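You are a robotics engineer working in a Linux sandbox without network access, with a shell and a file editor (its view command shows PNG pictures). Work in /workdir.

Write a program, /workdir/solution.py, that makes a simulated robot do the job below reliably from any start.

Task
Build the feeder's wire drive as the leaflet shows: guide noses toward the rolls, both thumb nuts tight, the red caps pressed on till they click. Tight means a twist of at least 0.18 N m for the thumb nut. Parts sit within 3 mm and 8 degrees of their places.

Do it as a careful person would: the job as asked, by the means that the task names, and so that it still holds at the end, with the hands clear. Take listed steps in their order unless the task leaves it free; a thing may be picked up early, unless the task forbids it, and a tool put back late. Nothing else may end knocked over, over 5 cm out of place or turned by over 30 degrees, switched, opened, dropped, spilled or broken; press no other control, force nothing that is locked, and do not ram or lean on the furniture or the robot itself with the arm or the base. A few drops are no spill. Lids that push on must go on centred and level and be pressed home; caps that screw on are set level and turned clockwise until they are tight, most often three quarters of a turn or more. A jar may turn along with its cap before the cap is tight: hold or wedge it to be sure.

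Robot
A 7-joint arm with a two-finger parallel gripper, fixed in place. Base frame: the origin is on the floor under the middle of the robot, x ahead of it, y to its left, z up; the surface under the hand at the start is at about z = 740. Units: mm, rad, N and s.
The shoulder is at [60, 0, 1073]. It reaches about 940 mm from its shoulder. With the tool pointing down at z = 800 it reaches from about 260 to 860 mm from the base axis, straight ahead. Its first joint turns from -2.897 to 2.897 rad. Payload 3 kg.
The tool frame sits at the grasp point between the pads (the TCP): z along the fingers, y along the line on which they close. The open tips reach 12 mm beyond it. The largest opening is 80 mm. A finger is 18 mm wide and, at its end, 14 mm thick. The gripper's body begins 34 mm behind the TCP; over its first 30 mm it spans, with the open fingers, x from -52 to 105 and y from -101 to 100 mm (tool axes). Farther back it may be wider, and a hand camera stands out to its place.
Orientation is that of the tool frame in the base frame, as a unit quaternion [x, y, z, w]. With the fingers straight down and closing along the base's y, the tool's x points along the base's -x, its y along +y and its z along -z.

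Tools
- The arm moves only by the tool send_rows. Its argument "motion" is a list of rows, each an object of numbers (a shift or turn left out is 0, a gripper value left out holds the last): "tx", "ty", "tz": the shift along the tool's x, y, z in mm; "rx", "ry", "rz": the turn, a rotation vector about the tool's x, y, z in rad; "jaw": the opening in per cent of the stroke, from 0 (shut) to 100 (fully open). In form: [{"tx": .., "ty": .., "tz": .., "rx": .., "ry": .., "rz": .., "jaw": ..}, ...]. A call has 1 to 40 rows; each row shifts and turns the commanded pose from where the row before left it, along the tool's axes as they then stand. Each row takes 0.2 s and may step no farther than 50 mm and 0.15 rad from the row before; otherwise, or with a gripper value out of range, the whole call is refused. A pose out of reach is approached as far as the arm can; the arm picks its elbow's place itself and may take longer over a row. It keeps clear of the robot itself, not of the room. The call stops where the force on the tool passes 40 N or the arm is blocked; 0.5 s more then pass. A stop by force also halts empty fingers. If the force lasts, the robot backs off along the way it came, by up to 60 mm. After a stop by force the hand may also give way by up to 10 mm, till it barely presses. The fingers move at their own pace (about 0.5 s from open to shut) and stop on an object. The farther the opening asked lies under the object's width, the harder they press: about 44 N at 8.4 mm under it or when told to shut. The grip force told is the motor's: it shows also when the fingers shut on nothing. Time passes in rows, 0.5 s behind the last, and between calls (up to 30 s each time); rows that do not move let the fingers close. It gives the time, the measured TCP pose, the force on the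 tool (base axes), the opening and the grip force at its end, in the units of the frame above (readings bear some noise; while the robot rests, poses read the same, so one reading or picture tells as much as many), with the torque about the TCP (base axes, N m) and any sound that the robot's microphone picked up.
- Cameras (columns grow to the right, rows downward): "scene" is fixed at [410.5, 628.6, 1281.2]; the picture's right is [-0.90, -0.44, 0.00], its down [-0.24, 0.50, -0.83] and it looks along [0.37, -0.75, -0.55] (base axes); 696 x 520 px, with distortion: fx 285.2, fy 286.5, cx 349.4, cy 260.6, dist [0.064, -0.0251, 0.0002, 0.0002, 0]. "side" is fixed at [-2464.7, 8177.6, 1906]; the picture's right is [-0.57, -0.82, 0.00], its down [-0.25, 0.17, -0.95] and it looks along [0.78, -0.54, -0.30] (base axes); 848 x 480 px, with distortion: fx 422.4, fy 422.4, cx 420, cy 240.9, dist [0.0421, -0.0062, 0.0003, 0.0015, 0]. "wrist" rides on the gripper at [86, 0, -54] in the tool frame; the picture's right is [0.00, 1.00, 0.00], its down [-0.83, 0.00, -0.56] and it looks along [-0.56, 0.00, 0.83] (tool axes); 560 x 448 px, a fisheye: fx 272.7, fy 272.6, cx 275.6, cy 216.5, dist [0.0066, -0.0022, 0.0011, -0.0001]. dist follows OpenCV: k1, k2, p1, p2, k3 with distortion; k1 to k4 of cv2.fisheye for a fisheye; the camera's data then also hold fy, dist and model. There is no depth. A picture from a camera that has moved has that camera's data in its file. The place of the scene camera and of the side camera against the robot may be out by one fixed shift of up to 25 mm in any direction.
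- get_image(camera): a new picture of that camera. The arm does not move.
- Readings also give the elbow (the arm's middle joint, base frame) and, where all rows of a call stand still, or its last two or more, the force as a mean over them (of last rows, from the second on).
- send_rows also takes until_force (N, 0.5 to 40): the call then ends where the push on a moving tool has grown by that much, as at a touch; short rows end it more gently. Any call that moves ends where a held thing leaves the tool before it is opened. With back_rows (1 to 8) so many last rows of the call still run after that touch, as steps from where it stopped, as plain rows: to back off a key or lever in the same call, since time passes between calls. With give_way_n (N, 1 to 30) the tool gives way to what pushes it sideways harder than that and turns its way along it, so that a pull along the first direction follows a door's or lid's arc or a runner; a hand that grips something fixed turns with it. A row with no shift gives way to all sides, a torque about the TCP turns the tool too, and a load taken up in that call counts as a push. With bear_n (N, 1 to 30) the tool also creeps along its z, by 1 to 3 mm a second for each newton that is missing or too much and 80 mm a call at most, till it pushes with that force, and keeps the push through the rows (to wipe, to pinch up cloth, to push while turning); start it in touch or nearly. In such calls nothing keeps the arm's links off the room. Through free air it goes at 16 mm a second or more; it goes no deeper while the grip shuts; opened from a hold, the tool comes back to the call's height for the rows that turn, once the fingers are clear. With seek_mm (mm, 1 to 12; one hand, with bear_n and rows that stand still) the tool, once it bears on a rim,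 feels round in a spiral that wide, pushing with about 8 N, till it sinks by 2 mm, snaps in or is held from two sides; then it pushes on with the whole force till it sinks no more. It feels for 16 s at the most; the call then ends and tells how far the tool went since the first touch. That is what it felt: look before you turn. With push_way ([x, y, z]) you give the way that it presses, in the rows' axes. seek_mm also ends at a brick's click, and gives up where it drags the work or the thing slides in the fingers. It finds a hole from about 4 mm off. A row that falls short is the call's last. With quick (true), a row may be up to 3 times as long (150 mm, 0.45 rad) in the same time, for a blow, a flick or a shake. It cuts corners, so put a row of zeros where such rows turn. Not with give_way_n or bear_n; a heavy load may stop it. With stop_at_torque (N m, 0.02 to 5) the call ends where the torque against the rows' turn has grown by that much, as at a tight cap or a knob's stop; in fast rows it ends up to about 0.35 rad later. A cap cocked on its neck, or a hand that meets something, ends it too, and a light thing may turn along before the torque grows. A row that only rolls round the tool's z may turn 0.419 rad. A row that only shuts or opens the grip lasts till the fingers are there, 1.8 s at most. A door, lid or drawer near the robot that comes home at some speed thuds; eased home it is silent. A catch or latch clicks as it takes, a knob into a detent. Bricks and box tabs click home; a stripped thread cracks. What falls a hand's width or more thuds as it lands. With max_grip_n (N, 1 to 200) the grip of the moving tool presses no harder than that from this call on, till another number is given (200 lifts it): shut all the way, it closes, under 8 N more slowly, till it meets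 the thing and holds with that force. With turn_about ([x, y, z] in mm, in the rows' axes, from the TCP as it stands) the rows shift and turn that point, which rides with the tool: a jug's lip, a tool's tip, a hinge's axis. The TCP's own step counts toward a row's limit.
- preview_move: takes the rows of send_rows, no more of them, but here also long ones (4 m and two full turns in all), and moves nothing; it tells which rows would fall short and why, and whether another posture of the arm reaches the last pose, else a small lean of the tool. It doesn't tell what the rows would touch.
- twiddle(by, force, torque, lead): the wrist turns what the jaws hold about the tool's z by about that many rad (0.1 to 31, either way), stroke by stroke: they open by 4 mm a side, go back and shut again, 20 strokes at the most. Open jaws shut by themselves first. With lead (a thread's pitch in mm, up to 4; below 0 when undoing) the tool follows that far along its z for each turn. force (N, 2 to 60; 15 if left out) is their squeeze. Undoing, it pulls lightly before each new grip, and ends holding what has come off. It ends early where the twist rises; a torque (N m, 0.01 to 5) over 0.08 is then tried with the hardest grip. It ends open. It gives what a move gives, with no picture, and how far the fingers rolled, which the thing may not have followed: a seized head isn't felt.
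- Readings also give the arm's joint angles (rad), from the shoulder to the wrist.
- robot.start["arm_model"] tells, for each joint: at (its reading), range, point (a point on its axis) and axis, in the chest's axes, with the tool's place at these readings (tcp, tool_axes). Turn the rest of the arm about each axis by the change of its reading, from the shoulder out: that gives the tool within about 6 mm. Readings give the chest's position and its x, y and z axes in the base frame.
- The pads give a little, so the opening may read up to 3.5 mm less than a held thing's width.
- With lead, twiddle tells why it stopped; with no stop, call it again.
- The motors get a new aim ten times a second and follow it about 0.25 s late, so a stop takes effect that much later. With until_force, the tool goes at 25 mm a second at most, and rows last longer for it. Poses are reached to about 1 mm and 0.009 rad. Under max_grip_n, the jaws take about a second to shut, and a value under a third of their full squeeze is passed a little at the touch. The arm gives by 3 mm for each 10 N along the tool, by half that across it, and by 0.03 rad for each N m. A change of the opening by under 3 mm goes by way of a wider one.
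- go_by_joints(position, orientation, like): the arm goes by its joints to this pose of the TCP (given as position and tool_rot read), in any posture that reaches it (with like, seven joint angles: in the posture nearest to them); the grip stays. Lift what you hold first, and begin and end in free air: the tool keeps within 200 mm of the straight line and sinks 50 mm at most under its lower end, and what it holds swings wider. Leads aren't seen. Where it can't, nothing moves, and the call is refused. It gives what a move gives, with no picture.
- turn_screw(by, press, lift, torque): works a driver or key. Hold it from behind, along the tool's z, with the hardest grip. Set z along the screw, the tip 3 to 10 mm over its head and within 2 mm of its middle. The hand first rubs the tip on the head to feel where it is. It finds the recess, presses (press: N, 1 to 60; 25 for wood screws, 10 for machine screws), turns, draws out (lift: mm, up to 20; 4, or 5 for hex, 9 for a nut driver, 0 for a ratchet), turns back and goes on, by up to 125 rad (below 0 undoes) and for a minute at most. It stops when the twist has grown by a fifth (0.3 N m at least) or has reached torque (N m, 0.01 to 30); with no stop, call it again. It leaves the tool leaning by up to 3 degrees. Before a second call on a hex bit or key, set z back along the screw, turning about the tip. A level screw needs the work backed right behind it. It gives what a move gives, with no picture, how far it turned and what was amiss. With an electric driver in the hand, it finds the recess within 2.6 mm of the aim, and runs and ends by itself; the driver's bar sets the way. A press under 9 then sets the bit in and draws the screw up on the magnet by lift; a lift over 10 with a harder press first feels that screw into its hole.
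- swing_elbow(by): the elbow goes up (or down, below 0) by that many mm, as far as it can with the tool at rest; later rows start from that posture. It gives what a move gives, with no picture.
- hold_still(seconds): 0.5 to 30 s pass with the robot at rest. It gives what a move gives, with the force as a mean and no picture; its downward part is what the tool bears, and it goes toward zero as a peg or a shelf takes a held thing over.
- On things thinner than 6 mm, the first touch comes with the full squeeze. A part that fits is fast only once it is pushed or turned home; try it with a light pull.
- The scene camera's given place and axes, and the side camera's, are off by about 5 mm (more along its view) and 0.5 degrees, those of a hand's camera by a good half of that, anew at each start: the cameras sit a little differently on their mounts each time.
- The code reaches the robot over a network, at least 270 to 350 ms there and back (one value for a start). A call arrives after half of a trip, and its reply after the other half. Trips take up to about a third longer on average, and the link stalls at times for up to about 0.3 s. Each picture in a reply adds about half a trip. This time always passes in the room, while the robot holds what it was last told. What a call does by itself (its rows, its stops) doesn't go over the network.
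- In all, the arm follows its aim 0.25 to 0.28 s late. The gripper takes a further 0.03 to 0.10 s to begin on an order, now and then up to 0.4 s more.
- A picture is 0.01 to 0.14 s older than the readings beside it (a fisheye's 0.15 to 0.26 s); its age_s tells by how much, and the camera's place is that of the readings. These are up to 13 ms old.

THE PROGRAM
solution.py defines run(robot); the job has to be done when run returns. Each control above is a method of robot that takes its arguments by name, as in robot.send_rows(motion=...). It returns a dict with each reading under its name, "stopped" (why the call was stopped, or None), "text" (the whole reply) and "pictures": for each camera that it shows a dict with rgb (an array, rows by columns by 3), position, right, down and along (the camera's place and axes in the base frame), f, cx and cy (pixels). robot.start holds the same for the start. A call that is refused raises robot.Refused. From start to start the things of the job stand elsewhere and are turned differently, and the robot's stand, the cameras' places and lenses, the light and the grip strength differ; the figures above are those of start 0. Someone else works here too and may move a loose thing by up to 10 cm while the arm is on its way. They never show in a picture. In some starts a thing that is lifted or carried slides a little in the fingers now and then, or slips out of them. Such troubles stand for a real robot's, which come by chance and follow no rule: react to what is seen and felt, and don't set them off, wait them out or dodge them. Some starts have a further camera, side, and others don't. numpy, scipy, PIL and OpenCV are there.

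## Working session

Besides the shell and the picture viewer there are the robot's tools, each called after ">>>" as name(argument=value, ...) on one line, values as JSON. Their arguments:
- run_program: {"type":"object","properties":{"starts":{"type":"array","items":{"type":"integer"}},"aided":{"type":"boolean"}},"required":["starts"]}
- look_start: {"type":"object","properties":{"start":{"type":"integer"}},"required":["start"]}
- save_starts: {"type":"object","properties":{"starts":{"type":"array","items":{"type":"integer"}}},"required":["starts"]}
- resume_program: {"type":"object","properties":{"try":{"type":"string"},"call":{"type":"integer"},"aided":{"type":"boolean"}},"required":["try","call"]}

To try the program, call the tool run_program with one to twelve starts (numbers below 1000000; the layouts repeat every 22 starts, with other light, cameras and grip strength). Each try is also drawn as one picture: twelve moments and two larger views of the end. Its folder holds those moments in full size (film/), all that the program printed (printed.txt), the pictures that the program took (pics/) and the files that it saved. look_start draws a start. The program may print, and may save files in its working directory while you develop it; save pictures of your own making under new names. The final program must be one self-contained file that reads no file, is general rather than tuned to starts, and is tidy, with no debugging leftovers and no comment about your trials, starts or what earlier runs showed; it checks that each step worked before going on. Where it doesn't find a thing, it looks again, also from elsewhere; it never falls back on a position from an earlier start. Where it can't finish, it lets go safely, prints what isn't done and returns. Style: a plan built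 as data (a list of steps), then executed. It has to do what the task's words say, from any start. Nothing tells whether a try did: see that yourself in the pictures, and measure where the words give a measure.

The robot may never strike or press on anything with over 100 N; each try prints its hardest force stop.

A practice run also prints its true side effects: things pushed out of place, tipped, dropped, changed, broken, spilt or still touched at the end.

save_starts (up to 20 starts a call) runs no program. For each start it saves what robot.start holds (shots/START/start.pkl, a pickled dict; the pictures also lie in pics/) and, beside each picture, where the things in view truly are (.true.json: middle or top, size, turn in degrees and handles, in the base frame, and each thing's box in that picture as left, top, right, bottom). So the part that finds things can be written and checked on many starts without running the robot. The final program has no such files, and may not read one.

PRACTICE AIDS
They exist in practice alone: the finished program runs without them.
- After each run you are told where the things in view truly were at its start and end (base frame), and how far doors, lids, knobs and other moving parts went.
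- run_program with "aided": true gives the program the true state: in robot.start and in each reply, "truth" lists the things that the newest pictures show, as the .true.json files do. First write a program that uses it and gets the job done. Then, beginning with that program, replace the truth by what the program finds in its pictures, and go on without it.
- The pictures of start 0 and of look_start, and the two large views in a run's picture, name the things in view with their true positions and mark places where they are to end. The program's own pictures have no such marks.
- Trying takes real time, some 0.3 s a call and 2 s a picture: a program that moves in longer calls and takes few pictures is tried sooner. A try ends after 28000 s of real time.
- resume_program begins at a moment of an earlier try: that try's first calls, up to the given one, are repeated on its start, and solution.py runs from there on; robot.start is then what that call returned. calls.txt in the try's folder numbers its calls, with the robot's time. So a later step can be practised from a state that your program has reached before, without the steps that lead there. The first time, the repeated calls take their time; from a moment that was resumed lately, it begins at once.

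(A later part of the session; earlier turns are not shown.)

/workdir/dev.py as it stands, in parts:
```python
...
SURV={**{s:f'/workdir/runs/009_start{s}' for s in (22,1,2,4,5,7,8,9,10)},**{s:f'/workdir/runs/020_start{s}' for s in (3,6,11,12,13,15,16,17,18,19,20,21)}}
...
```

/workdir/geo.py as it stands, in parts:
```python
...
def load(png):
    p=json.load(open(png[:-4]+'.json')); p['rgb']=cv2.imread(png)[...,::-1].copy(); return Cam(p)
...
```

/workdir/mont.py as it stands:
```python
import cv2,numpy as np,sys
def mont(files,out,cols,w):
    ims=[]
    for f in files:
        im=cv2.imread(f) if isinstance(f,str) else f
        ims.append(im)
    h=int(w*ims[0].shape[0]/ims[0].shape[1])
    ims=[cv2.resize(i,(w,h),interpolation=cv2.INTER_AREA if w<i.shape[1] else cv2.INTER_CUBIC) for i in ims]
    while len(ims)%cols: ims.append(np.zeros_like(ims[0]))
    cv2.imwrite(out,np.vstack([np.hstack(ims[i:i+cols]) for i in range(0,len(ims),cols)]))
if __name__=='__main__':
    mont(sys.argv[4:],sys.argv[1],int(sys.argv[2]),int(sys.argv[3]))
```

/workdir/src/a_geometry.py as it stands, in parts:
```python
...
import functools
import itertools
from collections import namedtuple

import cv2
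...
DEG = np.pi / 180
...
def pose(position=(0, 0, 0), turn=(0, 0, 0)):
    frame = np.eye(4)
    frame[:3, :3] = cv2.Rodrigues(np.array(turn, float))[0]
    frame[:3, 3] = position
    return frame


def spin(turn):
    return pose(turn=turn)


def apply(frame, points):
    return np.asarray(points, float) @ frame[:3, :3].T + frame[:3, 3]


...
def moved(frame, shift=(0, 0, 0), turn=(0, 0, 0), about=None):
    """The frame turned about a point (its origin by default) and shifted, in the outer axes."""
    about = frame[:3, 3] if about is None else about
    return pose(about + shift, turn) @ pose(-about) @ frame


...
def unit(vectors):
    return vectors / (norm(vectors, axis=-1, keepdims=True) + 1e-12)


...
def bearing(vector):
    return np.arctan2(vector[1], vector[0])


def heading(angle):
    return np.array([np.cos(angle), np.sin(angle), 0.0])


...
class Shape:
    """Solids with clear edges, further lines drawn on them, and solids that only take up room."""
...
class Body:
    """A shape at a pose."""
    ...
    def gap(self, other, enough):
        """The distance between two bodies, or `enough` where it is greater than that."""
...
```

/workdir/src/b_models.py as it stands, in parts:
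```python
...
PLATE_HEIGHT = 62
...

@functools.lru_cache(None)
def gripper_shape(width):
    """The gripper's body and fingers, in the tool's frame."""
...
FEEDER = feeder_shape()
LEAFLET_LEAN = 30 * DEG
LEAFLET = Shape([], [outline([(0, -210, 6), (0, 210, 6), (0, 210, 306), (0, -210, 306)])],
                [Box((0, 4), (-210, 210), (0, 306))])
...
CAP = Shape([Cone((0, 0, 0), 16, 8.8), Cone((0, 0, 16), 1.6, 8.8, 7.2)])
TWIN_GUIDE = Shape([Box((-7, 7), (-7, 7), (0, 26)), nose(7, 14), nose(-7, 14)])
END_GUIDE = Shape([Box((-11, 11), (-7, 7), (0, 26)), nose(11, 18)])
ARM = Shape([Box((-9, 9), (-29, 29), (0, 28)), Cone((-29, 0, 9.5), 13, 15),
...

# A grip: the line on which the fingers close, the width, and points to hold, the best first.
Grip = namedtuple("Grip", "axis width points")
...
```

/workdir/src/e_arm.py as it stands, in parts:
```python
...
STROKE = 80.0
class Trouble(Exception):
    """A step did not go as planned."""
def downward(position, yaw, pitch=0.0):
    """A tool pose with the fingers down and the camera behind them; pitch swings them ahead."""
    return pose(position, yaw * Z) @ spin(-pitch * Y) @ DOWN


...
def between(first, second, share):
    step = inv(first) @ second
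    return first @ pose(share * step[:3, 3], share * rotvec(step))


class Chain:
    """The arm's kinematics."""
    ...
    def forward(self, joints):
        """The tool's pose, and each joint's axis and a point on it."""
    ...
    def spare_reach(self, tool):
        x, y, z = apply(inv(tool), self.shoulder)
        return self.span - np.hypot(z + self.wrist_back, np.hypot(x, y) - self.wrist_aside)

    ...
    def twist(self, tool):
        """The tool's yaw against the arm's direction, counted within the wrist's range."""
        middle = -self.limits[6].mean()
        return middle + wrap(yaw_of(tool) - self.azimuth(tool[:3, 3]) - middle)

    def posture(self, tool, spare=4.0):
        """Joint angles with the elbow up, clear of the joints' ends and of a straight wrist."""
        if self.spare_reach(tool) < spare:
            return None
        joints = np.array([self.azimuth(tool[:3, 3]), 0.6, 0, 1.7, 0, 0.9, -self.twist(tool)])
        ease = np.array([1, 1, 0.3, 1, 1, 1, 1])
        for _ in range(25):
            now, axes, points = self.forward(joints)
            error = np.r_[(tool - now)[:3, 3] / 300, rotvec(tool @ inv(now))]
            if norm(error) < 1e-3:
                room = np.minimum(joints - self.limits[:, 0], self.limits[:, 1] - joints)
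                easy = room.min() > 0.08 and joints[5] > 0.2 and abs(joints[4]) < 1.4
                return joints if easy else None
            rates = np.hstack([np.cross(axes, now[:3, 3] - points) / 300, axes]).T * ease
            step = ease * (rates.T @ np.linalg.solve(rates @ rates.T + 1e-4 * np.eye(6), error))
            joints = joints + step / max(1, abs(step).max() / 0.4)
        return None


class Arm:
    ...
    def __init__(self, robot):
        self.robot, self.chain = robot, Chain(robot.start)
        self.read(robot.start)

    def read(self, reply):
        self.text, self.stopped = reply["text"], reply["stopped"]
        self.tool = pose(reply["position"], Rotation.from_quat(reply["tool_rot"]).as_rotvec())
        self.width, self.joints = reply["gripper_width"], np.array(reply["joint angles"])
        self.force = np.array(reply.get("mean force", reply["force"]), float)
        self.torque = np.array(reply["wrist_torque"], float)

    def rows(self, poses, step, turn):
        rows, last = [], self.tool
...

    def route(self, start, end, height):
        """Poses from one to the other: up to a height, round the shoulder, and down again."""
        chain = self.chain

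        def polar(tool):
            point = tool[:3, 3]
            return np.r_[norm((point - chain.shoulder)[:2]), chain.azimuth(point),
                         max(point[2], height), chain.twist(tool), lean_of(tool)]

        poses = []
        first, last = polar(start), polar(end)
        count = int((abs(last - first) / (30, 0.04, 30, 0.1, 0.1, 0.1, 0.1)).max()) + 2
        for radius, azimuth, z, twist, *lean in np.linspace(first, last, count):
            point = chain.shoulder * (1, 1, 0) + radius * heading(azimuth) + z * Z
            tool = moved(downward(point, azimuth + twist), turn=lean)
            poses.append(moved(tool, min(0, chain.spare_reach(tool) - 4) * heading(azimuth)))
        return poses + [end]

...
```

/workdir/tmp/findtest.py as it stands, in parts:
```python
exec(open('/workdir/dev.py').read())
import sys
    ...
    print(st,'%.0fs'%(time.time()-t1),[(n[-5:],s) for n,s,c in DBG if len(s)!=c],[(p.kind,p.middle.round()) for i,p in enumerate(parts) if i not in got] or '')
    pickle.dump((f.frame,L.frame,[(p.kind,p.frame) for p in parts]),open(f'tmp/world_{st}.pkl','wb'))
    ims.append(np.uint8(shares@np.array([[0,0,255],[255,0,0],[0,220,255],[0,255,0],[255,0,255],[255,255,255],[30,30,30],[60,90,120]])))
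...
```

```bash
cd /workdir && python3 - <<'E'
s=open('src/b_models.py').read()
i=s.index('# A grip:')
s=s[:i]+'''# The point to hold, the line on which the fingers close, the width there, by how much the
# fingers may come in turned, and by how much higher they may take hold.
Grip = namedtuple("Grip", "point axis width play rise")
# `likeness` is what a part's edges usually score, and `turns` leave it looking the same.
# It is fitted by its `grips`; the `spare_grips` only serve to bring it into the open.
Kind = namedtuple("Kind", "name shape paint likeness turns grips spare_grips", defaults=[[]])


def turns(count):
    return tuple(np.arange(count) * 2 * np.pi / count)


def round_grips(height, width, rise):
    return [Grip(height * Z, heading(angle), width, 0.14, rise) for angle in turns(24)[:12]]


HUB = Kind("roll hub", HUB_SHAPE, "brass", 0.65, turns(4), round_grips(13.5, 22, 7))
ROLL = Kind("drive roll", ROLL_SHAPE, "green", 0.75, turns(24), round_grips(8.5, 40, 6))
NUT = Kind("thumb nut", NUT_SHAPE, "dark", 0.7, turns(24), round_grips(15, 27, 9))
CAP = Kind("keeper cap", CAP_SHAPE, "red", 0.7, turns(24), round_grips(9.5, 18, 8))
TWIN_GUIDE = Kind("twin guide", TWIN_SHAPE, "light", 0.42, turns(2),
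                  [Grip(17 * Z, Y, 14, 0.7, 9)], [Grip(17 * Z, X, 42, 0.15, 2)])
END_GUIDE = Kind("end guide", END_SHAPE, "blue", 0.55, turns(1),
                 [Grip(17 * Z, Y, 14, 0.7, 9)], [Grip(17 * Z + 9 * X, X, 40, 0.2, 2)])
ARM = Kind("pressure arm", ARM_SHAPE, "light", 0.6, turns(1), [Grip(23 * Z, Y, 58, 0.15, 5)],
           [Grip(17 * Z - 17.5 * X, X, 53, 0.25, 6)]
           + [Grip(20 * Z + side * 26 * Y, X, 18, 0.3, 8) for side in (-1, 1)]
           + [Grip(17 * Z - 29 * X, heading(yaw * DEG), 30, 0.2, 6) for yaw in (70, 90, 110)])
KINDS = [ROLL, HUB, CAP, END_GUIDE, ARM, TWIN_GUIDE, NUT]
'''
for a,b in (('HUB','HUB_SHAPE'),('ROLL','ROLL_SHAPE'),('NUT','NUT_SHAPE'),('CAP','CAP_SHAPE'),('TWIN_GUIDE','TWIN_SHAPE'),('END_GUIDE','END_SHAPE'),('ARM','ARM_SHAPE')):
    s=s.replace('\n'+a+' = Shape(','\n'+b+' = Shape(')
s=s.replace('''@functools.lru_cache(None)
def hand_shape''','''@functools.lru_cache(None)
def hand_shape''')
open('src/b_models.py','w').write(s)

s=open('src/e_arm.py').read()
s=s.replace('''"""Joint angles with the elbow up, clear of the joints' ends and of a straight wrist."""''','''"""Joint angles with the elbow up and clear of the joints' ends, or None."""''')
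s=s.replace('''                easy = room.min() > 0.08 and joints[5] > 0.2 and abs(joints[4]) < 1.4
                return joints if easy else None
''','''                return joints if room.min() > 0.1 and abs(joints[2]) < 1.0 else None
''')
s=s.replace('''    def posture(self''','''    def above(self, tool, height, radius=np.inf):
        """A pose lifted to a height, and drawn in to a radius or as far as the reach needs."""
        inward = (self.shoulder - tool[:3, 3]) * (1, 1, 0)
        tool = moved(tool, max(0, height - tool[2, 3]) * Z)
        need = max(0, norm(inward) - radius, 1.2 * (8 - self.spare_reach(tool)))
        return moved(tool, need * unit(inward))

    def posture(self''')
i=s.index('    def route(')
s=s[:i]+'''    def swing_to(self, target):
        """Goes by the joints, in stages where the way is long. Both ends must be in free air."""
        first, last = self.joints, self.chain.posture(target)
        stages = int((abs(last - first) / (0.8, 0.9, 0.9, 1.3, 1.5, 1.5, 7)).max()) + 1
        for stage in range(1, stages + 1):
            joints = first + (last - first) * stage / stages
            tool = target if stage == stages else self.chain.forward(joints)[0]
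            self.read(self.robot.go_by_joints(
                position=tool[:3, 3].tolist(), like=joints.tolist(),
                orientation=Rotation.from_matrix(tool[:3, :3]).as_quat().tolist()))
            if self.stopped:
                raise Trouble(f"the hand did not arrive ({self.stopped})")
'''
s=s.replace('''        self.robot, self.chain = robot, Chain(robot.start)
''','''        self.robot, self.chain, self.sounds = robot, Chain(robot.start), []
''').replace('''        self.torque = np.array(reply["wrist_torque"], float)
''','''        self.torque = np.array(reply["wrist_torque"], float)
        self.sounds += re.findall(r"\\w+", " ".join(re.findall("heard: (.*)", self.text)))
''')
open('src/e_arm.py','w').write(s)
s=open('src/a_geometry.py').read().replace("import itertools\n","import itertools\nimport re\n"); open('src/a_geometry.py','w').write(s)

open('src/g_bench.py','w').write('''

# ---------------------------------------------------------------------------------- planning

BITE = 6.0
BACK_OFF = pose(-50 * Z)

# In the part's frame: where the open hand goes, and where it is once the fingers have shut.
Grasp = namedtuple("Grasp", "tool hold width opening")


def grasp_of(part, grip, side, pitch=0, roll=0, yaw=0, ahead=0, aside=0, rise=0):
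    """A grasp that may lean and lie off the middle; shutting undoes its roll, yaw and aside."""
    point = apply(part.frame, grip.point) + rise * Z
    square = bearing(part.frame[:3, :3] @ grip.axis) + side * np.pi / 2
    back = inv(part.frame)
    hold = back @ downward(point, square, pitch) @ pose((ahead, 0, -BITE))
    tool = (back @ downward(point, square + yaw, pitch) @ spin(roll * X)
            @ pose((ahead, aside, -BITE)))
    x, y, z = apply(inv(tool), part.shape.hull).T
    half = abs(y[(abs(x) < 12) & (z < 12.5)]).max(initial=grip.width / 2)
    return Grasp(tool, hold, grip.width, 2 * round(half) + 10)


def level_grips(part, grips):
    return [(grip, side) for grip in grips for side in (-1, 1)
            if abs(part.frame[2, :3] @ grip.axis) < 0.12]


def way_out(tool):
    """Poses on the way from a grasp back along the fingers and then up."""
    return [moved(tool @ pose(-back * Z), up * Z)
            for back, up in ((0, 0), (12, 0), (30, 0), (50, 0), (50, 35), (50, 75))]


class Bench:
    """What stands where, and how the hand gets about in between."""

    def __init__(self, chain, feeder):
        self.chain, self.feeder = chain, feeder
        self.fixed, self.loose, self.spots = [feeder], [], []
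        self.random = np.random.default_rng(0)

    @property
    def table(self):
        return self.feeder.frame[2, 3] - PLATE_HEIGHT

    def things(self, but=None):
        return self.fixed + [part for part in self.loose if part is not but]

    def room(self, shape, frames, but=None, enough=8):
        """The least distance that a shape keeps from all things at these poses."""
        for frame, thing in itertools.product(frames, self.things(but)):
            enough = Body(shape, frame).gap(thing, enough)
        return enough

    def shortfall(self, part, grasp, but):
        """By how many mm a grasp lacks reach or room (0 if it can be made), and its room."""
        tool, hand = part.frame @ grasp.tool, hand_shape(min(grasp.opening, STROKE))
        shut = Body(gripper_shape(grasp.width + 2), part.frame @ grasp.hold)
        lacks = [grasp.opening - STROKE - 3, 5 - self.chain.spare_reach(tool),
                 self.table + 1.8 - apply(tool, hand.hull)[:, 2].min(), 0.3 - shut.gap(part, 1),
                 3 - self.room(hand, [tool], but, 3)]
        if max(lacks) > 0:
            return 10 + np.maximum(lacks, 0).sum(), 0
        path = way_out(tool)
        room = self.room(hand, path, but)
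        carried_room = self.room(part.shape, [step @ inv(grasp.hold) for step in path[1:]], but, 2)
        lacks = [3 - room, 1.5 - carried_room]
        lacks += [20 * (self.chain.posture(step) is None)
                  for step in (tool, self.chain.above(tool @ BACK_OFF, self.table + TRAVEL))]
        return np.maximum(lacks, 0).sum(), room

    def upright_grasps(self, part, but):
        """The grasps from straight above that can be made, the handiest first."""
        grasps = [grasp_of(part, *choice) for choice in level_grips(part, part.kind.grips)]
        grasps.sort(key=lambda grasp: abs(self.chain.twist(part.frame @ grasp.tool) - 0.2))
        tight = []
        for grasp in grasps:
            lack, room = self.shortfall(part, grasp, but)
            if not lack and room < 7:
                tight.append(grasp)
            elif not lack:
                yield grasp
        yield from tight

    def any_grasp(self, part):
        """The least awkward grasp that can be made, found by narrowing down random ones."""
        choices = level_grips(part, part.kind.grips + part.kind.spare_grips)

        def rated(choice, shares):
            grip, side = choices[choice]
            values = np.clip(shares, (-1,) * 5 + (0,), 1) * (0.9, 0.35, grip.play, 5, 20, grip.rise)
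            grasp = grasp_of(part, grip, side, *values)
            lack, room = self.shortfall(part, grasp, part)
            cost = abs(values) @ (2, 12, 3, 0.25, 0.15, 0.25) + 0.4 * (8 - room)
            spare = not any(grip is usual for usual in part.kind.grips)
            return cost + spare + 3 * lack + 100 * (lack > 0), choice, shares, grasp, values

        tries = [rated(self.random.integers(len(choices)), self.random.normal(0, 0.45, 6))
                 for _ in range(500)]
        for spread in (0.4, 0.3, 0.25, 0.2, 0.15, 0.1, 0.1):
            tries.sort(key=lambda entry: entry[0])
            tries = tries[:30] + [rated(choice, shares + self.random.normal(0, spread, 6))
                                  for _, choice, shares, *_ in tries[:30] * 5]
        best = min(tries, key=lambda entry: entry[0])
        DBG.append((best[0],choices[best[1]][0].width,best[4]/[DEG,DEG,DEG,1,1,1]))
        return best[3] if best[0] < 100 else None

    def route(self, start, end, width, load=None):
        """A clear way between two poses: the legs before and after a swing of the joints."""
        chain = self.chain
        for height, radius in itertools.product((TRAVEL, TRAVEL + 60), (np.inf, 680, 560)):
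            ups, downs = ([chain.above(tool, self.table + height, limit)
                           for limit in (np.inf, radius)] for tool in (start, end))
            first, last = chain.posture(ups[1]), chain.posture(downs[1])
            if first is None or last is None:
                continue
            path = [chain.forward(joints)[0] for joints in np.linspace(first, last, 16)[1:-1]]
            if self.room(hand_shape(round(width)), path) >= 8 and (
                    load is None or self.room(load.shape, path @ load.frame) >= 8):
                return ups, downs[::-1] + [end]
        raise Trouble("there is no clear way for the hand")
TRAVEL=165
''')
E
cat > tmp/plantest.py <<'E'
exec(open('/workdir/dev.py').read())
import sys
KN={k.name:k for k in KINDS}
chain=Chain(pickle.load(open('shots/0/start.pkl','rb')))
for st in [int(a) for a in sys.argv[1:]] or sorted(SURV):
    F,L,P=pickle.load(open(f'tmp/world_{st}.pkl','rb')); F[2,3]=802; b=Bench(chain,Body(FEEDER,F)); b.fixed.append(Body(LEAFLET,L)); b.loose=[Body(KN[k].shape,fr,KN[k]) for k,fr in P]; t0=time.time(); msg=[]
    for p in b.loose:
        if next(b.upright_grasps(p,p),None): continue
        g=b.any_grasp(p); c,w,v=DBG[-1]; r=inv(F)@p.frame
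        msg.append(f"{p.kind.name[-4:]}({r[0,3]:.0f},{r[1,3]:.0f}) {c:.1f}"+(f" w{w} {v.round().astype(int).tolist()}".replace(', ',',') if c>3.5 else ''))
    print(st,'%.0fs'%(time.time()-t0),'; '.join(msg),flush=True)
E
cat > tmp/par.sh <<'E'
(OMP_NUM_THREADS=1 python3 -u $1 1 2 3 4 5 6 7 8 9 10 11 > tmp/o1.txt 2>&1 &  OMP_NUM_THREADS=1 python3 -u $1 12 13 15 16 17 18 19 20 21 22 > tmp/o2.txt 2>&1; wait); cat tmp/o1.txt tmp/o2.txt
E
bash tmp/par.sh tmp/plantest.py
```

```text
1 27s  hub(146,200) 1.4; roll(108,265) 1.2; uide(135,-232) 1.1; roll(-90,13) 2.0
2 43s uide(113,-329) 1.1; roll(94,-84) 4.7 w40 [11,0,-3,5,2,3]; uide(-111,-149) 1.3; uide(153,78) 1.7;  cap(151,-176) 0.9;  nut(52,397) 0.8
3 53s  arm(-144,-24) 1.3; roll(125,221) 1.3; uide(142,-37) 1.3; uide(140,-339) 1.1;  cap(22,165) 0.8;  cap(156,-142) 0.6;  hub(78,-3) 160.5 w22 [-2,-4,-8,0,-3,6]
4 24s  arm(-25,-203) 0.6;  cap(146,49) 1.4; uide(76,-0) 158.6 w14 [2,-20,4,-1,4,8]
5 28s uide(201,-236) 0.8;  arm(-86,-43) 2.0; roll(-105,53) 1.9;  cap(164,-321) 1.2
6 50s uide(154,-117) 1.6; roll(86,60) 4.3 w40 [-6,2,-1,-1,13,6]; uide(-39,-198) 1.5;  arm(140,-309) 0.8; uide(19,-211) 1.6;  cap(-96,-71) 1.2
7 31s roll(94,25) 4.3 w40 [-26,-1,-5,-1,1,3]; uide(115,-79) 1.8; uide(190,-143) 1.4
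8 37s  hub(-101,-52) 0.7; uide(156,-330) 1.8;  hub(90,204) 2.0;  arm(-8,-208) 1.3;  cap(114,-82) 4.5 w18 [-2,-2,-7,0,0,8]
9 36s roll(136,185) 3.1; uide(-147,-109) 0.8;  arm(158,-339) 0.7;  nut(91,88) 2.8;  nut(158,60) 1.4
10 27s  hub(75,361) 0.6; uide(-270,-61) 0.4; roll(150,199) 0.5;  cap(105,-110) 1.2
11 44s  hub(96,13) 5.3 w22 [-11,-7,-7,-1,1,3]; uide(101,-411) 0.5;  hub(-85,8) 1.2; uide(118,-109) 1.4;  arm(-111,-117) 1.5
12 42s uide(-79,-17) 3.0; uide(34,-211) 1.1; uide(-90,-141) 1.0;  nut(138,-1) 0.7
13 30s  hub(184,366) 2.2;  arm(-108,-47) 1.6; uide(214,-176) 2.1;  arm(23,-183) 1.2
15 48s  hub(86,251) 2.5; roll(80,29) 142.5 w40 [-5,6,-5,0,4,5]; uide(-150,-41) 1.2;  nut(-23,297) 0.4;  nut(142,164) 1.4;  cap(-79,13) 1.9
16 26s roll(120,81) 8.4 w40 [17,4,-1,-5,14,6]; uide(117,-38) 8.5 w14 [-5,6,19,2,-20,4];  nut(162,165) 1.5;  cap(142,-112) 2.5
17 20s  hub(61,257) 1.1; roll(84,20) 156.4 w40 [6,4,-5,-1,1,4]; roll(-85,-4) 2.2
18 65s uide(115,112) 1.3;  hub(-266,171) 0.4; roll(-101,35) 1.7;  arm(88,-310) 1.7; uide(-101,-51) 2.1;  nut(257,290) 1.5;  cap(20,-142) 2.8;  cap(72,53) 4.4 w18 [-33,1,-4,-1,0,8]
19 28s  hub(-99,68) 0.9; uide(35,-166) 1.5;  cap(-70,-47) 2.8
20 56s uide(86,100) 1.0; uide(-90,-12) 1.1; uide(29,-151) 1.4;  nut(263,165) 4.5 w27 [-52,-1,-8,-1,2,0];  cap(115,-99) 1.2;  cap(121,-7) 2.3
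21 26s  hub(-116,-72) 0.4; roll(-110,99) 1.0;  arm(111,18) 2.5
22 28s roll(-100,-0) 1.8; uide(-95,-159) 0.9;  hub(27,151) 0.9
```

```bash
cd /workdir && ls . src tmp runs | head -150 && cat build.sh && wc -l src/*.py && cat src/a_geometry.py src/b_models.py
```

```text
.:
__pycache__
ba.py
base.py
build.sh
c5.py
c6.py
coarse.py
dev.py
dims.py
geo.py
layouts.pkl
mont.py
pics
runs
shots
solution.py
src
start0
tmp

runs:
002_start1
004_start0
005_start0
006_start0
007_start0
008_start0
009_start1
009_start10
009_start2
009_start22
009_start3
009_start4
009_start5
009_start6
009_start7
009_start8
009_start9
010_start4
011_start4
012_start4
013_start4
014_start4
015_start4
016_start4
017_start4
018_start4
019_start4
020_start11
020_start12
020_start13
020_start15
020_start16
020_start17
020_start18
020_start19
020_start20
020_start21
020_start3
020_start6

src:
a_geometry.py
b_models.py
c_vision.py
d_finding.py
e_arm.py
f_eye.py
g_bench.py

tmp:
a.png
b.png
cal0.pkl
cal10.png
cal4.png
cal5.png
cal_1.pkl
cal_10.pkl
cal_11.pkl
cal_12.pkl
cal_13.pkl
cal_15.pkl
cal_16.pkl
cal_17.pkl
cal_18.pkl
cal_19.pkl
cal_2.pkl
cal_20.pkl
cal_21.pkl
cal_22.pkl
cal_3.pkl
cal_4.pkl
cal_5.pkl
cal_6.pkl
cal_7.pkl
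cal_8.pkl
cal_9.pkl
caltest.py
caltest2.py
caltest3.py
col.py
dimfit.py
findtest.py
harness.py
o1.txt
o2.txt
par.sh
phys1.py
phys2.py
phys3.py
phys4.py
phys5.py
plantest.py
probe.py
survey.py
t.py
v.png
v.py
world_1.pkl
world_10.pkl
world_11.pkl
world_12.pkl
world_13.pkl
world_15.pkl
world_16.pkl
world_17.pkl
world_18.pkl
world_19.pkl
world_2.pkl
world_20.pkl
world_21.pkl
world_22.pkl
world_3.pkl
world_4.pkl
world_5.pkl
world_6.pkl
world_7.pkl
world_8.pkl
world_9.pkl
#!/bin/bash
# usage: build.sh [extra files appended]
cd /workdir; cat src/[a-y]_*.py "$@" > solution.py; python3 -m py_compile solution.py
  247 src/a_geometry.py
  109 src/b_models.py
  168 src/c_vision.py
  142 src/d_finding.py
  158 src/e_arm.py
   45 src/f_eye.py
  124 src/g_bench.py
  993 total
"""Builds the feeder's wire drive: hubs, rolls, thumb nuts, guides, pressure arms, caps.

Every thing is a set of boxes and cones. The same models serve to find the things in the wrist
camera's pictures and to keep the hand clear of them. Units: mm, rad, N. Poses are 4 x 4 matrices.
"""
import functools
import itertools
import re
from collections import namedtuple

import cv2
import numpy as np
from numpy.linalg import inv, norm
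from scipy.spatial.transform import Rotation

DEG = np.pi / 180
X, Y, Z = np.eye(3)


# ---------------------------------------------------------------------------------- geometry

def pose(position=(0, 0, 0), turn=(0, 0, 0)):
    frame = np.eye(4)
    frame[:3, :3] = cv2.Rodrigues(np.array(turn, float))[0]
    frame[:3, 3] = position
    return frame


def spin(turn):
    return pose(turn=turn)


def apply(frame, points):
    return np.asarray(points, float) @ frame[:3, :3].T + frame[:3, 3]


def rotvec(frame):
    return Rotation.from_matrix(frame[:3, :3]).as_rotvec()


def moved(frame, shift=(0, 0, 0), turn=(0, 0, 0), about=None):
    """The frame turned about a point (its origin by default) and shifted, in the outer axes."""
    about = frame[:3, 3] if about is None else about
    return pose(about + shift, turn) @ pose(-about) @ frame


def apart(first, second):
    """Distance and angle between two poses."""
    return norm(first[:3, 3] - second[:3, 3]), norm(rotvec(inv(first) @ second))


def unit(vectors):
    return vectors / (norm(vectors, axis=-1, keepdims=True) + 1e-12)


def wrap(angle, period=2 * np.pi):
    return (angle + period / 2) % period - period / 2


def bearing(vector):
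    return np.arctan2(vector[1], vector[0])


def heading(angle):
    return np.array([np.cos(angle), np.sin(angle), 0.0])


def swing(source, target):
    """The smallest rotation vector that takes one direction to another."""
    axis = np.cross(source, target)
    angle = np.arctan2(norm(axis), np.dot(source, target))
    return angle * unit(axis if norm(axis) > 1e-9 else np.cross(source, np.roll(source, 1)))


def outline(corners, gap=2.0):
    """Points with their directions, as rows of six, along a closed polygon."""
    corners = np.array(corners, float)
    return np.vstack([segment(a, b, gap) for a, b in zip(corners, np.roll(corners, -1, 0))])


def segment(start, end, gap=2.0):
    count = int(np.clip(round(norm(end - start) / gap), 1, 50))
    share = (np.arange(count)[:, None] + 0.5) / count
    return np.hstack([start + share * (end - start), np.tile(unit(end - start), (count, 1))])


def circle(centre, radius, gap=2.0):
    angles = np.linspace(0, 2 * np.pi, max(8, int(2 * np.pi * radius / gap)), endpoint=False)
    outward = np.stack([np.cos(angles), np.sin(angles), 0 * angles], 1)
    return np.hstack([np.array(centre) + radius * outward, np.cross(Z, outward)])


def rectangle(xs, ys, z):
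    return outline([(xs[0], ys[0], z), (xs[1], ys[0], z), (xs[1], ys[1], z), (xs[0], ys[1], z)])


def carried(frame, edges):
    return np.hstack([apply(frame, edges[:, :3]), edges[:, 3:] @ frame[:3, :3].T])


def slab(starts, rays, low, high):
    """Where rays enter and leave the space between two parallel planes."""
    rays = np.where(abs(rays) < 1e-9, 1e-9, rays)
    first, second = (low - starts) / rays, (high - starts) / rays
    return np.minimum(first, second), np.maximum(first, second)


def crosses(points, eye, low, high):
    """Which lines of sight pass through a box."""
    enter, leave = slab(points, eye - points, low, high)
    return np.maximum(enter.max(-1), 0) < np.minimum(leave.min(-1), 1)


def outside(excess):
    """Signed distance from a solid, given how far a point lies beyond each pair of its faces."""
    return norm(np.maximum(excess, 0), axis=-1) + np.minimum(excess.max(-1), 0)


class Box:
    def __init__(self, xs, ys, zs):
        self.low, self.high = np.sort(np.array([xs, ys, zs], float)).T
        uprights = [segment(np.array([x, y, zs[0]]), np.array([x, y, zs[1]]))
                    for x in xs for y in ys]
        self.creases = np.vstack([rectangle(xs, ys, z) for z in zs] + uprights)
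        self.hull = np.vstack([self.creases[::2, :3], list(itertools.product(xs, ys, zs))])

    def edges(self, eye):
        return self.creases

    def distance(self, points):
        return outside(np.maximum(self.low - points, points - self.high))

    def blocks(self, points, eye, skin):
        return crosses(points, eye, self.low - skin, self.high + skin)


class Cone:
    """A cylinder or a cut cone."""

    def __init__(self, foot, length, radius, end_radius=None, axis=Z):
        self.frame = pose(foot, swing(Z, axis))
        self.back = inv(self.frame)
        self.length, self.radius = length, radius
        self.end_radius = radius if end_radius is None else end_radius
        self.slope = (self.end_radius - radius) / length
        rims = [circle((0, 0, 0), radius), circle((0, 0, length), self.end_radius)]
        sides = [self.side(angle) for angle in np.arange(0, 2 * np.pi, min(1.57, 6 / radius))]
        self.creases = carried(self.frame, np.vstack(rims))
        self.hull = np.vstack([self.creases] + sides)[::2, :3]

    def side(self, angle):
        out = heading(angle)
        line = segment(self.radius * out, self.end_radius * out + self.length * Z)
        return carried(self.frame, line)

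    def edges(self, eye):
        eye = apply(self.back, eye)
        cosine = (self.radius + self.slope * eye[2]) / (norm(eye[:2]) + 1e-9)
        if abs(cosine) >= 1:
            return self.creases
        sides = [self.side(bearing(eye) + way * np.arccos(cosine)) for way in (-1, 1)]
        return np.vstack([self.creases] + sides)

    def distance(self, points):
        local = apply(self.back, points)
        height = local[..., 2]
        radius = self.radius + self.slope * np.clip(height, 0, self.length)
        return outside(np.stack([norm(local[..., :2], axis=-1) - radius,
                                 np.maximum(-height, height - self.length)], -1))

    def blocks(self, points, eye, skin):
        starts = apply(self.back, points)
        rays = apply(self.back, eye) - starts
        enter, leave = slab(starts[:, 2], rays[:, 2], -skin, self.length + skin)
        enter, leave = np.maximum(enter, 0), np.minimum(leave, 1)
        radius, growth = self.radius + skin + self.slope * starts[:, 2], self.slope * rays[:, 2]
        nearest = ((radius * growth - (starts * rays)[:, :2].sum(1))
                   / ((rays * rays)[:, :2].sum(1) - growth ** 2 + 1e-9))
        shares = np.array([enter, leave, np.clip(nearest, enter, leave)])
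        off_axis = norm(starts[:, :2] + shares[..., None] * rays[:, :2], axis=-1)
        return (enter < leave) & (off_axis < radius + growth * shares).any(0)


class Shape:
    """Solids with clear edges, further lines drawn on them, and solids that only take up room."""

    def __init__(self, solids, marks=(), bulk=()):
        self.drawn, self.marks, self.solids = list(solids), list(marks), list(solids) + list(bulk)
        self.hull = np.vstack([solid.hull for solid in self.solids])
        self.low, self.high = self.hull.min(0), self.hull.max(0)
        self.middle = (self.low + self.high) / 2
        self.radius = norm(self.hull - self.middle, axis=1).max()

    def edges(self, eye):
        edges = np.vstack([solid.edges(eye) for solid in self.drawn] + self.marks)
        return edges[~self.blocks(edges[:, :3], eye, -0.15)]

    def distance(self, points):
        return np.min([solid.distance(points) for solid in self.solids], 0)

    def blocks(self, points, eye, skin):
        hit = crosses(points, eye, self.low - 1 - skin, self.high + 1 + skin)
        if hit.any():
            hit[hit] = np.any([solid.blocks(points[hit], eye, skin) for solid in self.solids], 0)
        return hit


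class Body:
    """A shape at a pose."""

    def __init__(self, shape, frame, kind=None):
        self.shape, self.frame, self.kind = shape, frame, kind

    @property
    def middle(self):
        return apply(self.frame, self.shape.middle)

    @property
    def pivot(self):
        return apply(self.frame, self.shape.middle * Z)

    @property
    def hull(self):
        return apply(self.frame, self.shape.hull)

    def at(self, frame):
        return Body(self.shape, frame, self.kind)

    def distance(self, points):
        return self.shape.distance(apply(inv(self.frame), points))

    def blocks(self, points, eye, skin=1.0):
        back = inv(self.frame)
        return self.shape.blocks(apply(back, points), apply(back, eye), skin)

    def gap(self, other, enough):
        """The distance between two bodies, or `enough` where it is greater than that."""
        if norm(self.middle - other.middle) > self.shape.radius + other.shape.radius + enough:
            return enough
        for first, second in ((self, other), (other, self)):
            points = apply(inv(first.frame) @ second.frame, second.shape.hull)
            extent = first.shape.high - first.shape.middle + max(enough, 0)
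            points = points[(abs(points - first.shape.middle) < extent).all(1)]
            if len(points):
                enough = min(enough, first.shape.distance(points).min())
        return enough


# ------------------------------------------------------------------------------------ models

# The feeder's frame: origin on top of the plate in its middle, x away from the label, z up.
PLATE_HEIGHT = 62
SHAFT_X, SHAFT_Y = -27.0, 36.0
WIRE_X, POCKET_Y = -6.5, 81.0
PIN_X, SHORT_PIN_Y, TALL_PIN_Y = 38.0, 16.0, 56.0


def feeder_shape():
    solids = []
    marks = [rectangle((-62, 62), (-111, 111), 0), rectangle((-60.9, -49.5), (-50, 50), 0.3)]
    bulk = [Box((-62, 62), (-111, 111), (-8, 0)), Box((-53, 40), (-60, 60), (-50, -8)),
            Cone((20, -40, -34), 82, 22.3, axis=X)]
    for side in (-1, 1):
        y = side * SHAFT_Y
        solids += [Cone((SHAFT_X, y, 0), 3.5, 13),
                   Box((SHAFT_X - 4.9, SHAFT_X + 4.9), (y - 4.9, y + 4.9), (4, 19))]
        bulk += [Cone((SHAFT_X, y, 19), 14.5, 3),
                 Box((-58, 58), (side * 100, side * 106), (-62, -8)),
                 Box((-58, 58), (side * 100, side * 132), (-62, -58))]
        bulk += [Cone((x, side * 120, -58), 5, 7) for x in (-40, 40)]
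        for y, height in ((side * SHORT_PIN_Y, 21), (side * TALL_PIN_Y, 37)):
            solids += [Cone((PIN_X, y, 0), height - 2, 3.9),
                       Cone((PIN_X, y, height - 2), 2, 3.9, 2.2)]
    for y, half in ((-POCKET_Y, 11.5), (0, 7.5), (POCKET_Y, 11.5)):
        for way in (-1, 1):
            bulk += [Box((WIRE_X + way * 7.6, WIRE_X + way * 11.6), (y - half, y + half), (0, 7)),
                     Box((WIRE_X - 7.5, WIRE_X + 7.5),
                         (y + way * half, y + way * (half + 4)), (0, 7))]
    return Shape(solids, marks, bulk)


def nose(root, length):
    return Cone((root, 0, 17), length, 4.2, 1.5, axis=np.sign(root) * X)


@functools.lru_cache(None)
def gripper_shape(width):
    """The gripper's body and fingers, in the tool's frame."""
    solids = [Box((-17.5, 17.5), (-101, 101), (-38, -34)),
              Box((-19.7, 19.7), (-101, 101), (-50, -37)),
              Box((-25, 25), (-103, 101), (-75, -50)), Box((-31, 31), (-104, 101), (-126, -75))]
    for side in (-1, 1):
        inner = side * width / 2
        solids += [Box((-9, 9), (inner, inner + side * 14), (-8, 12)),
                   Box((-10, 10), (inner + side * 2, inner + side * 20), (-20, -8)),
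                   Box((-10.5, 10.5), (inner + side * 2, inner + side * 26), (-34, -20))]
    return Shape(solids)


@functools.lru_cache(None)
def hand_shape(width):
    """The gripper with its plug, its camera and the wrist."""
    return Shape(gripper_shape(width).solids + [
        Box((-52, -19), (-18, 18), (-92, -44.5)), Box((24, 80), (-7, 7), (-100, -62)),
        Box((88, 100), (-13, 13), (-57, -48)), Box((76, 110), (-13, 13), (-84, -56)),
        Cone((0, 0, -330), 230, 55, 45)])


FEEDER = feeder_shape()
LEAFLET_LEAN = 30 * DEG
LEAFLET = Shape([], [outline([(0, -210, 6), (0, 210, 6), (0, 210, 306), (0, -210, 306)])],
                [Box((0, 4), (-210, 210), (0, 306))])

HUB_SHAPE = Shape([Cone((0, 0, 0), 5.7, 17), Cone((0, 0, 5.7), 14.1, 10.7)],
            [rectangle((-5.3, 5.3), (-5.3, 5.3), 19.8)])
ROLL_SHAPE = Shape([Cone((0, 0, 0), 14, 19.8)], [circle((0, 0, 14), r) for r in (11.5, 14.8, 18.2)])
NUT_SHAPE = Shape([Cone((0, 0, 0), 3, 13.7), Cone((0, 0, 7.5), 16.7, 13.7)], bulk=[Cone((0, 0, 3), 5, 9)])
CAP_SHAPE = Shape([Cone((0, 0, 0), 16, 8.8), Cone((0, 0, 16), 1.6, 8.8, 7.2)])
TWIN_SHAPE = Shape([Box((-7, 7), (-7, 7), (0, 26)), nose(7, 14), nose(-7, 14)])
END_SHAPE = Shape([Box((-11, 11), (-7, 7), (0, 26)), nose(11, 18)])
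ARM_SHAPE = Shape([Box((-9, 9), (-29, 29), (0, 28)), Cone((-29, 0, 9.5), 13, 15),
             Cone((-29, 0, 24), 4, 9), Box((-29, -9), (-9, 9), (24, 28)),
             Cone((-29, 0, 28), 1.2, 3.9)],
            [circle((0, side * 20, 28), 4.7) for side in (-1, 1)],
            [Box((-36, -9), (-9, 9), (0, 8.5))])


# The point to hold, the line on which the fingers close, the width there, by how much the
# fingers may come in turned, and by how much higher they may take hold.
Grip = namedtuple("Grip", "point axis width play rise")
# `likeness` is what a part's edges usually score, and `turns` leave it looking the same.
# It is fitted by its `grips`; the `spare_grips` only serve to bring it into the open.
Kind = namedtuple("Kind", "name shape paint likeness turns grips spare_grips", defaults=[[]])


def turns(count):
    return tuple(np.arange(count) * 2 * np.pi / count)


def round_grips(height, width, rise):
    return [Grip(height * Z, heading(angle), width, 0.14, rise) for angle in turns(24)[:12]]


HUB = Kind("roll hub", HUB_SHAPE, "brass", 0.65, turns(4), round_grips(13.5, 22, 7))
ROLL = Kind("drive roll", ROLL_SHAPE, "green", 0.75, turns(24), round_grips(8.5, 40, 6))
NUT = Kind("thumb nut", NUT_SHAPE, "dark", 0.7, turns(24), round_grips(15, 27, 9))
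CAP = Kind("keeper cap", CAP_SHAPE, "red", 0.7, turns(24), round_grips(9.5, 18, 8))
TWIN_GUIDE = Kind("twin guide", TWIN_SHAPE, "light", 0.42, turns(2),
                  [Grip(17 * Z, Y, 14, 0.7, 9)], [Grip(17 * Z, X, 42, 0.15, 2)])
END_GUIDE = Kind("end guide", END_SHAPE, "blue", 0.55, turns(1),
                 [Grip(17 * Z, Y, 14, 0.7, 9)], [Grip(17 * Z + 9 * X, X, 40, 0.2, 2)])
ARM = Kind("pressure arm", ARM_SHAPE, "light", 0.6, turns(1), [Grip(23 * Z, Y, 58, 0.15, 5)],
           [Grip(17 * Z - 17.5 * X, X, 53, 0.25, 6)]
           + [Grip(20 * Z + side * 26 * Y, X, 18, 0.3, 8) for side in (-1, 1)]
           + [Grip(17 * Z - 29 * X, heading(yaw * DEG), 30, 0.2, 6) for yaw in (70, 90, 110)])
KINDS = [ROLL, HUB, CAP, END_GUIDE, ARM, TWIN_GUIDE, NUT]
```

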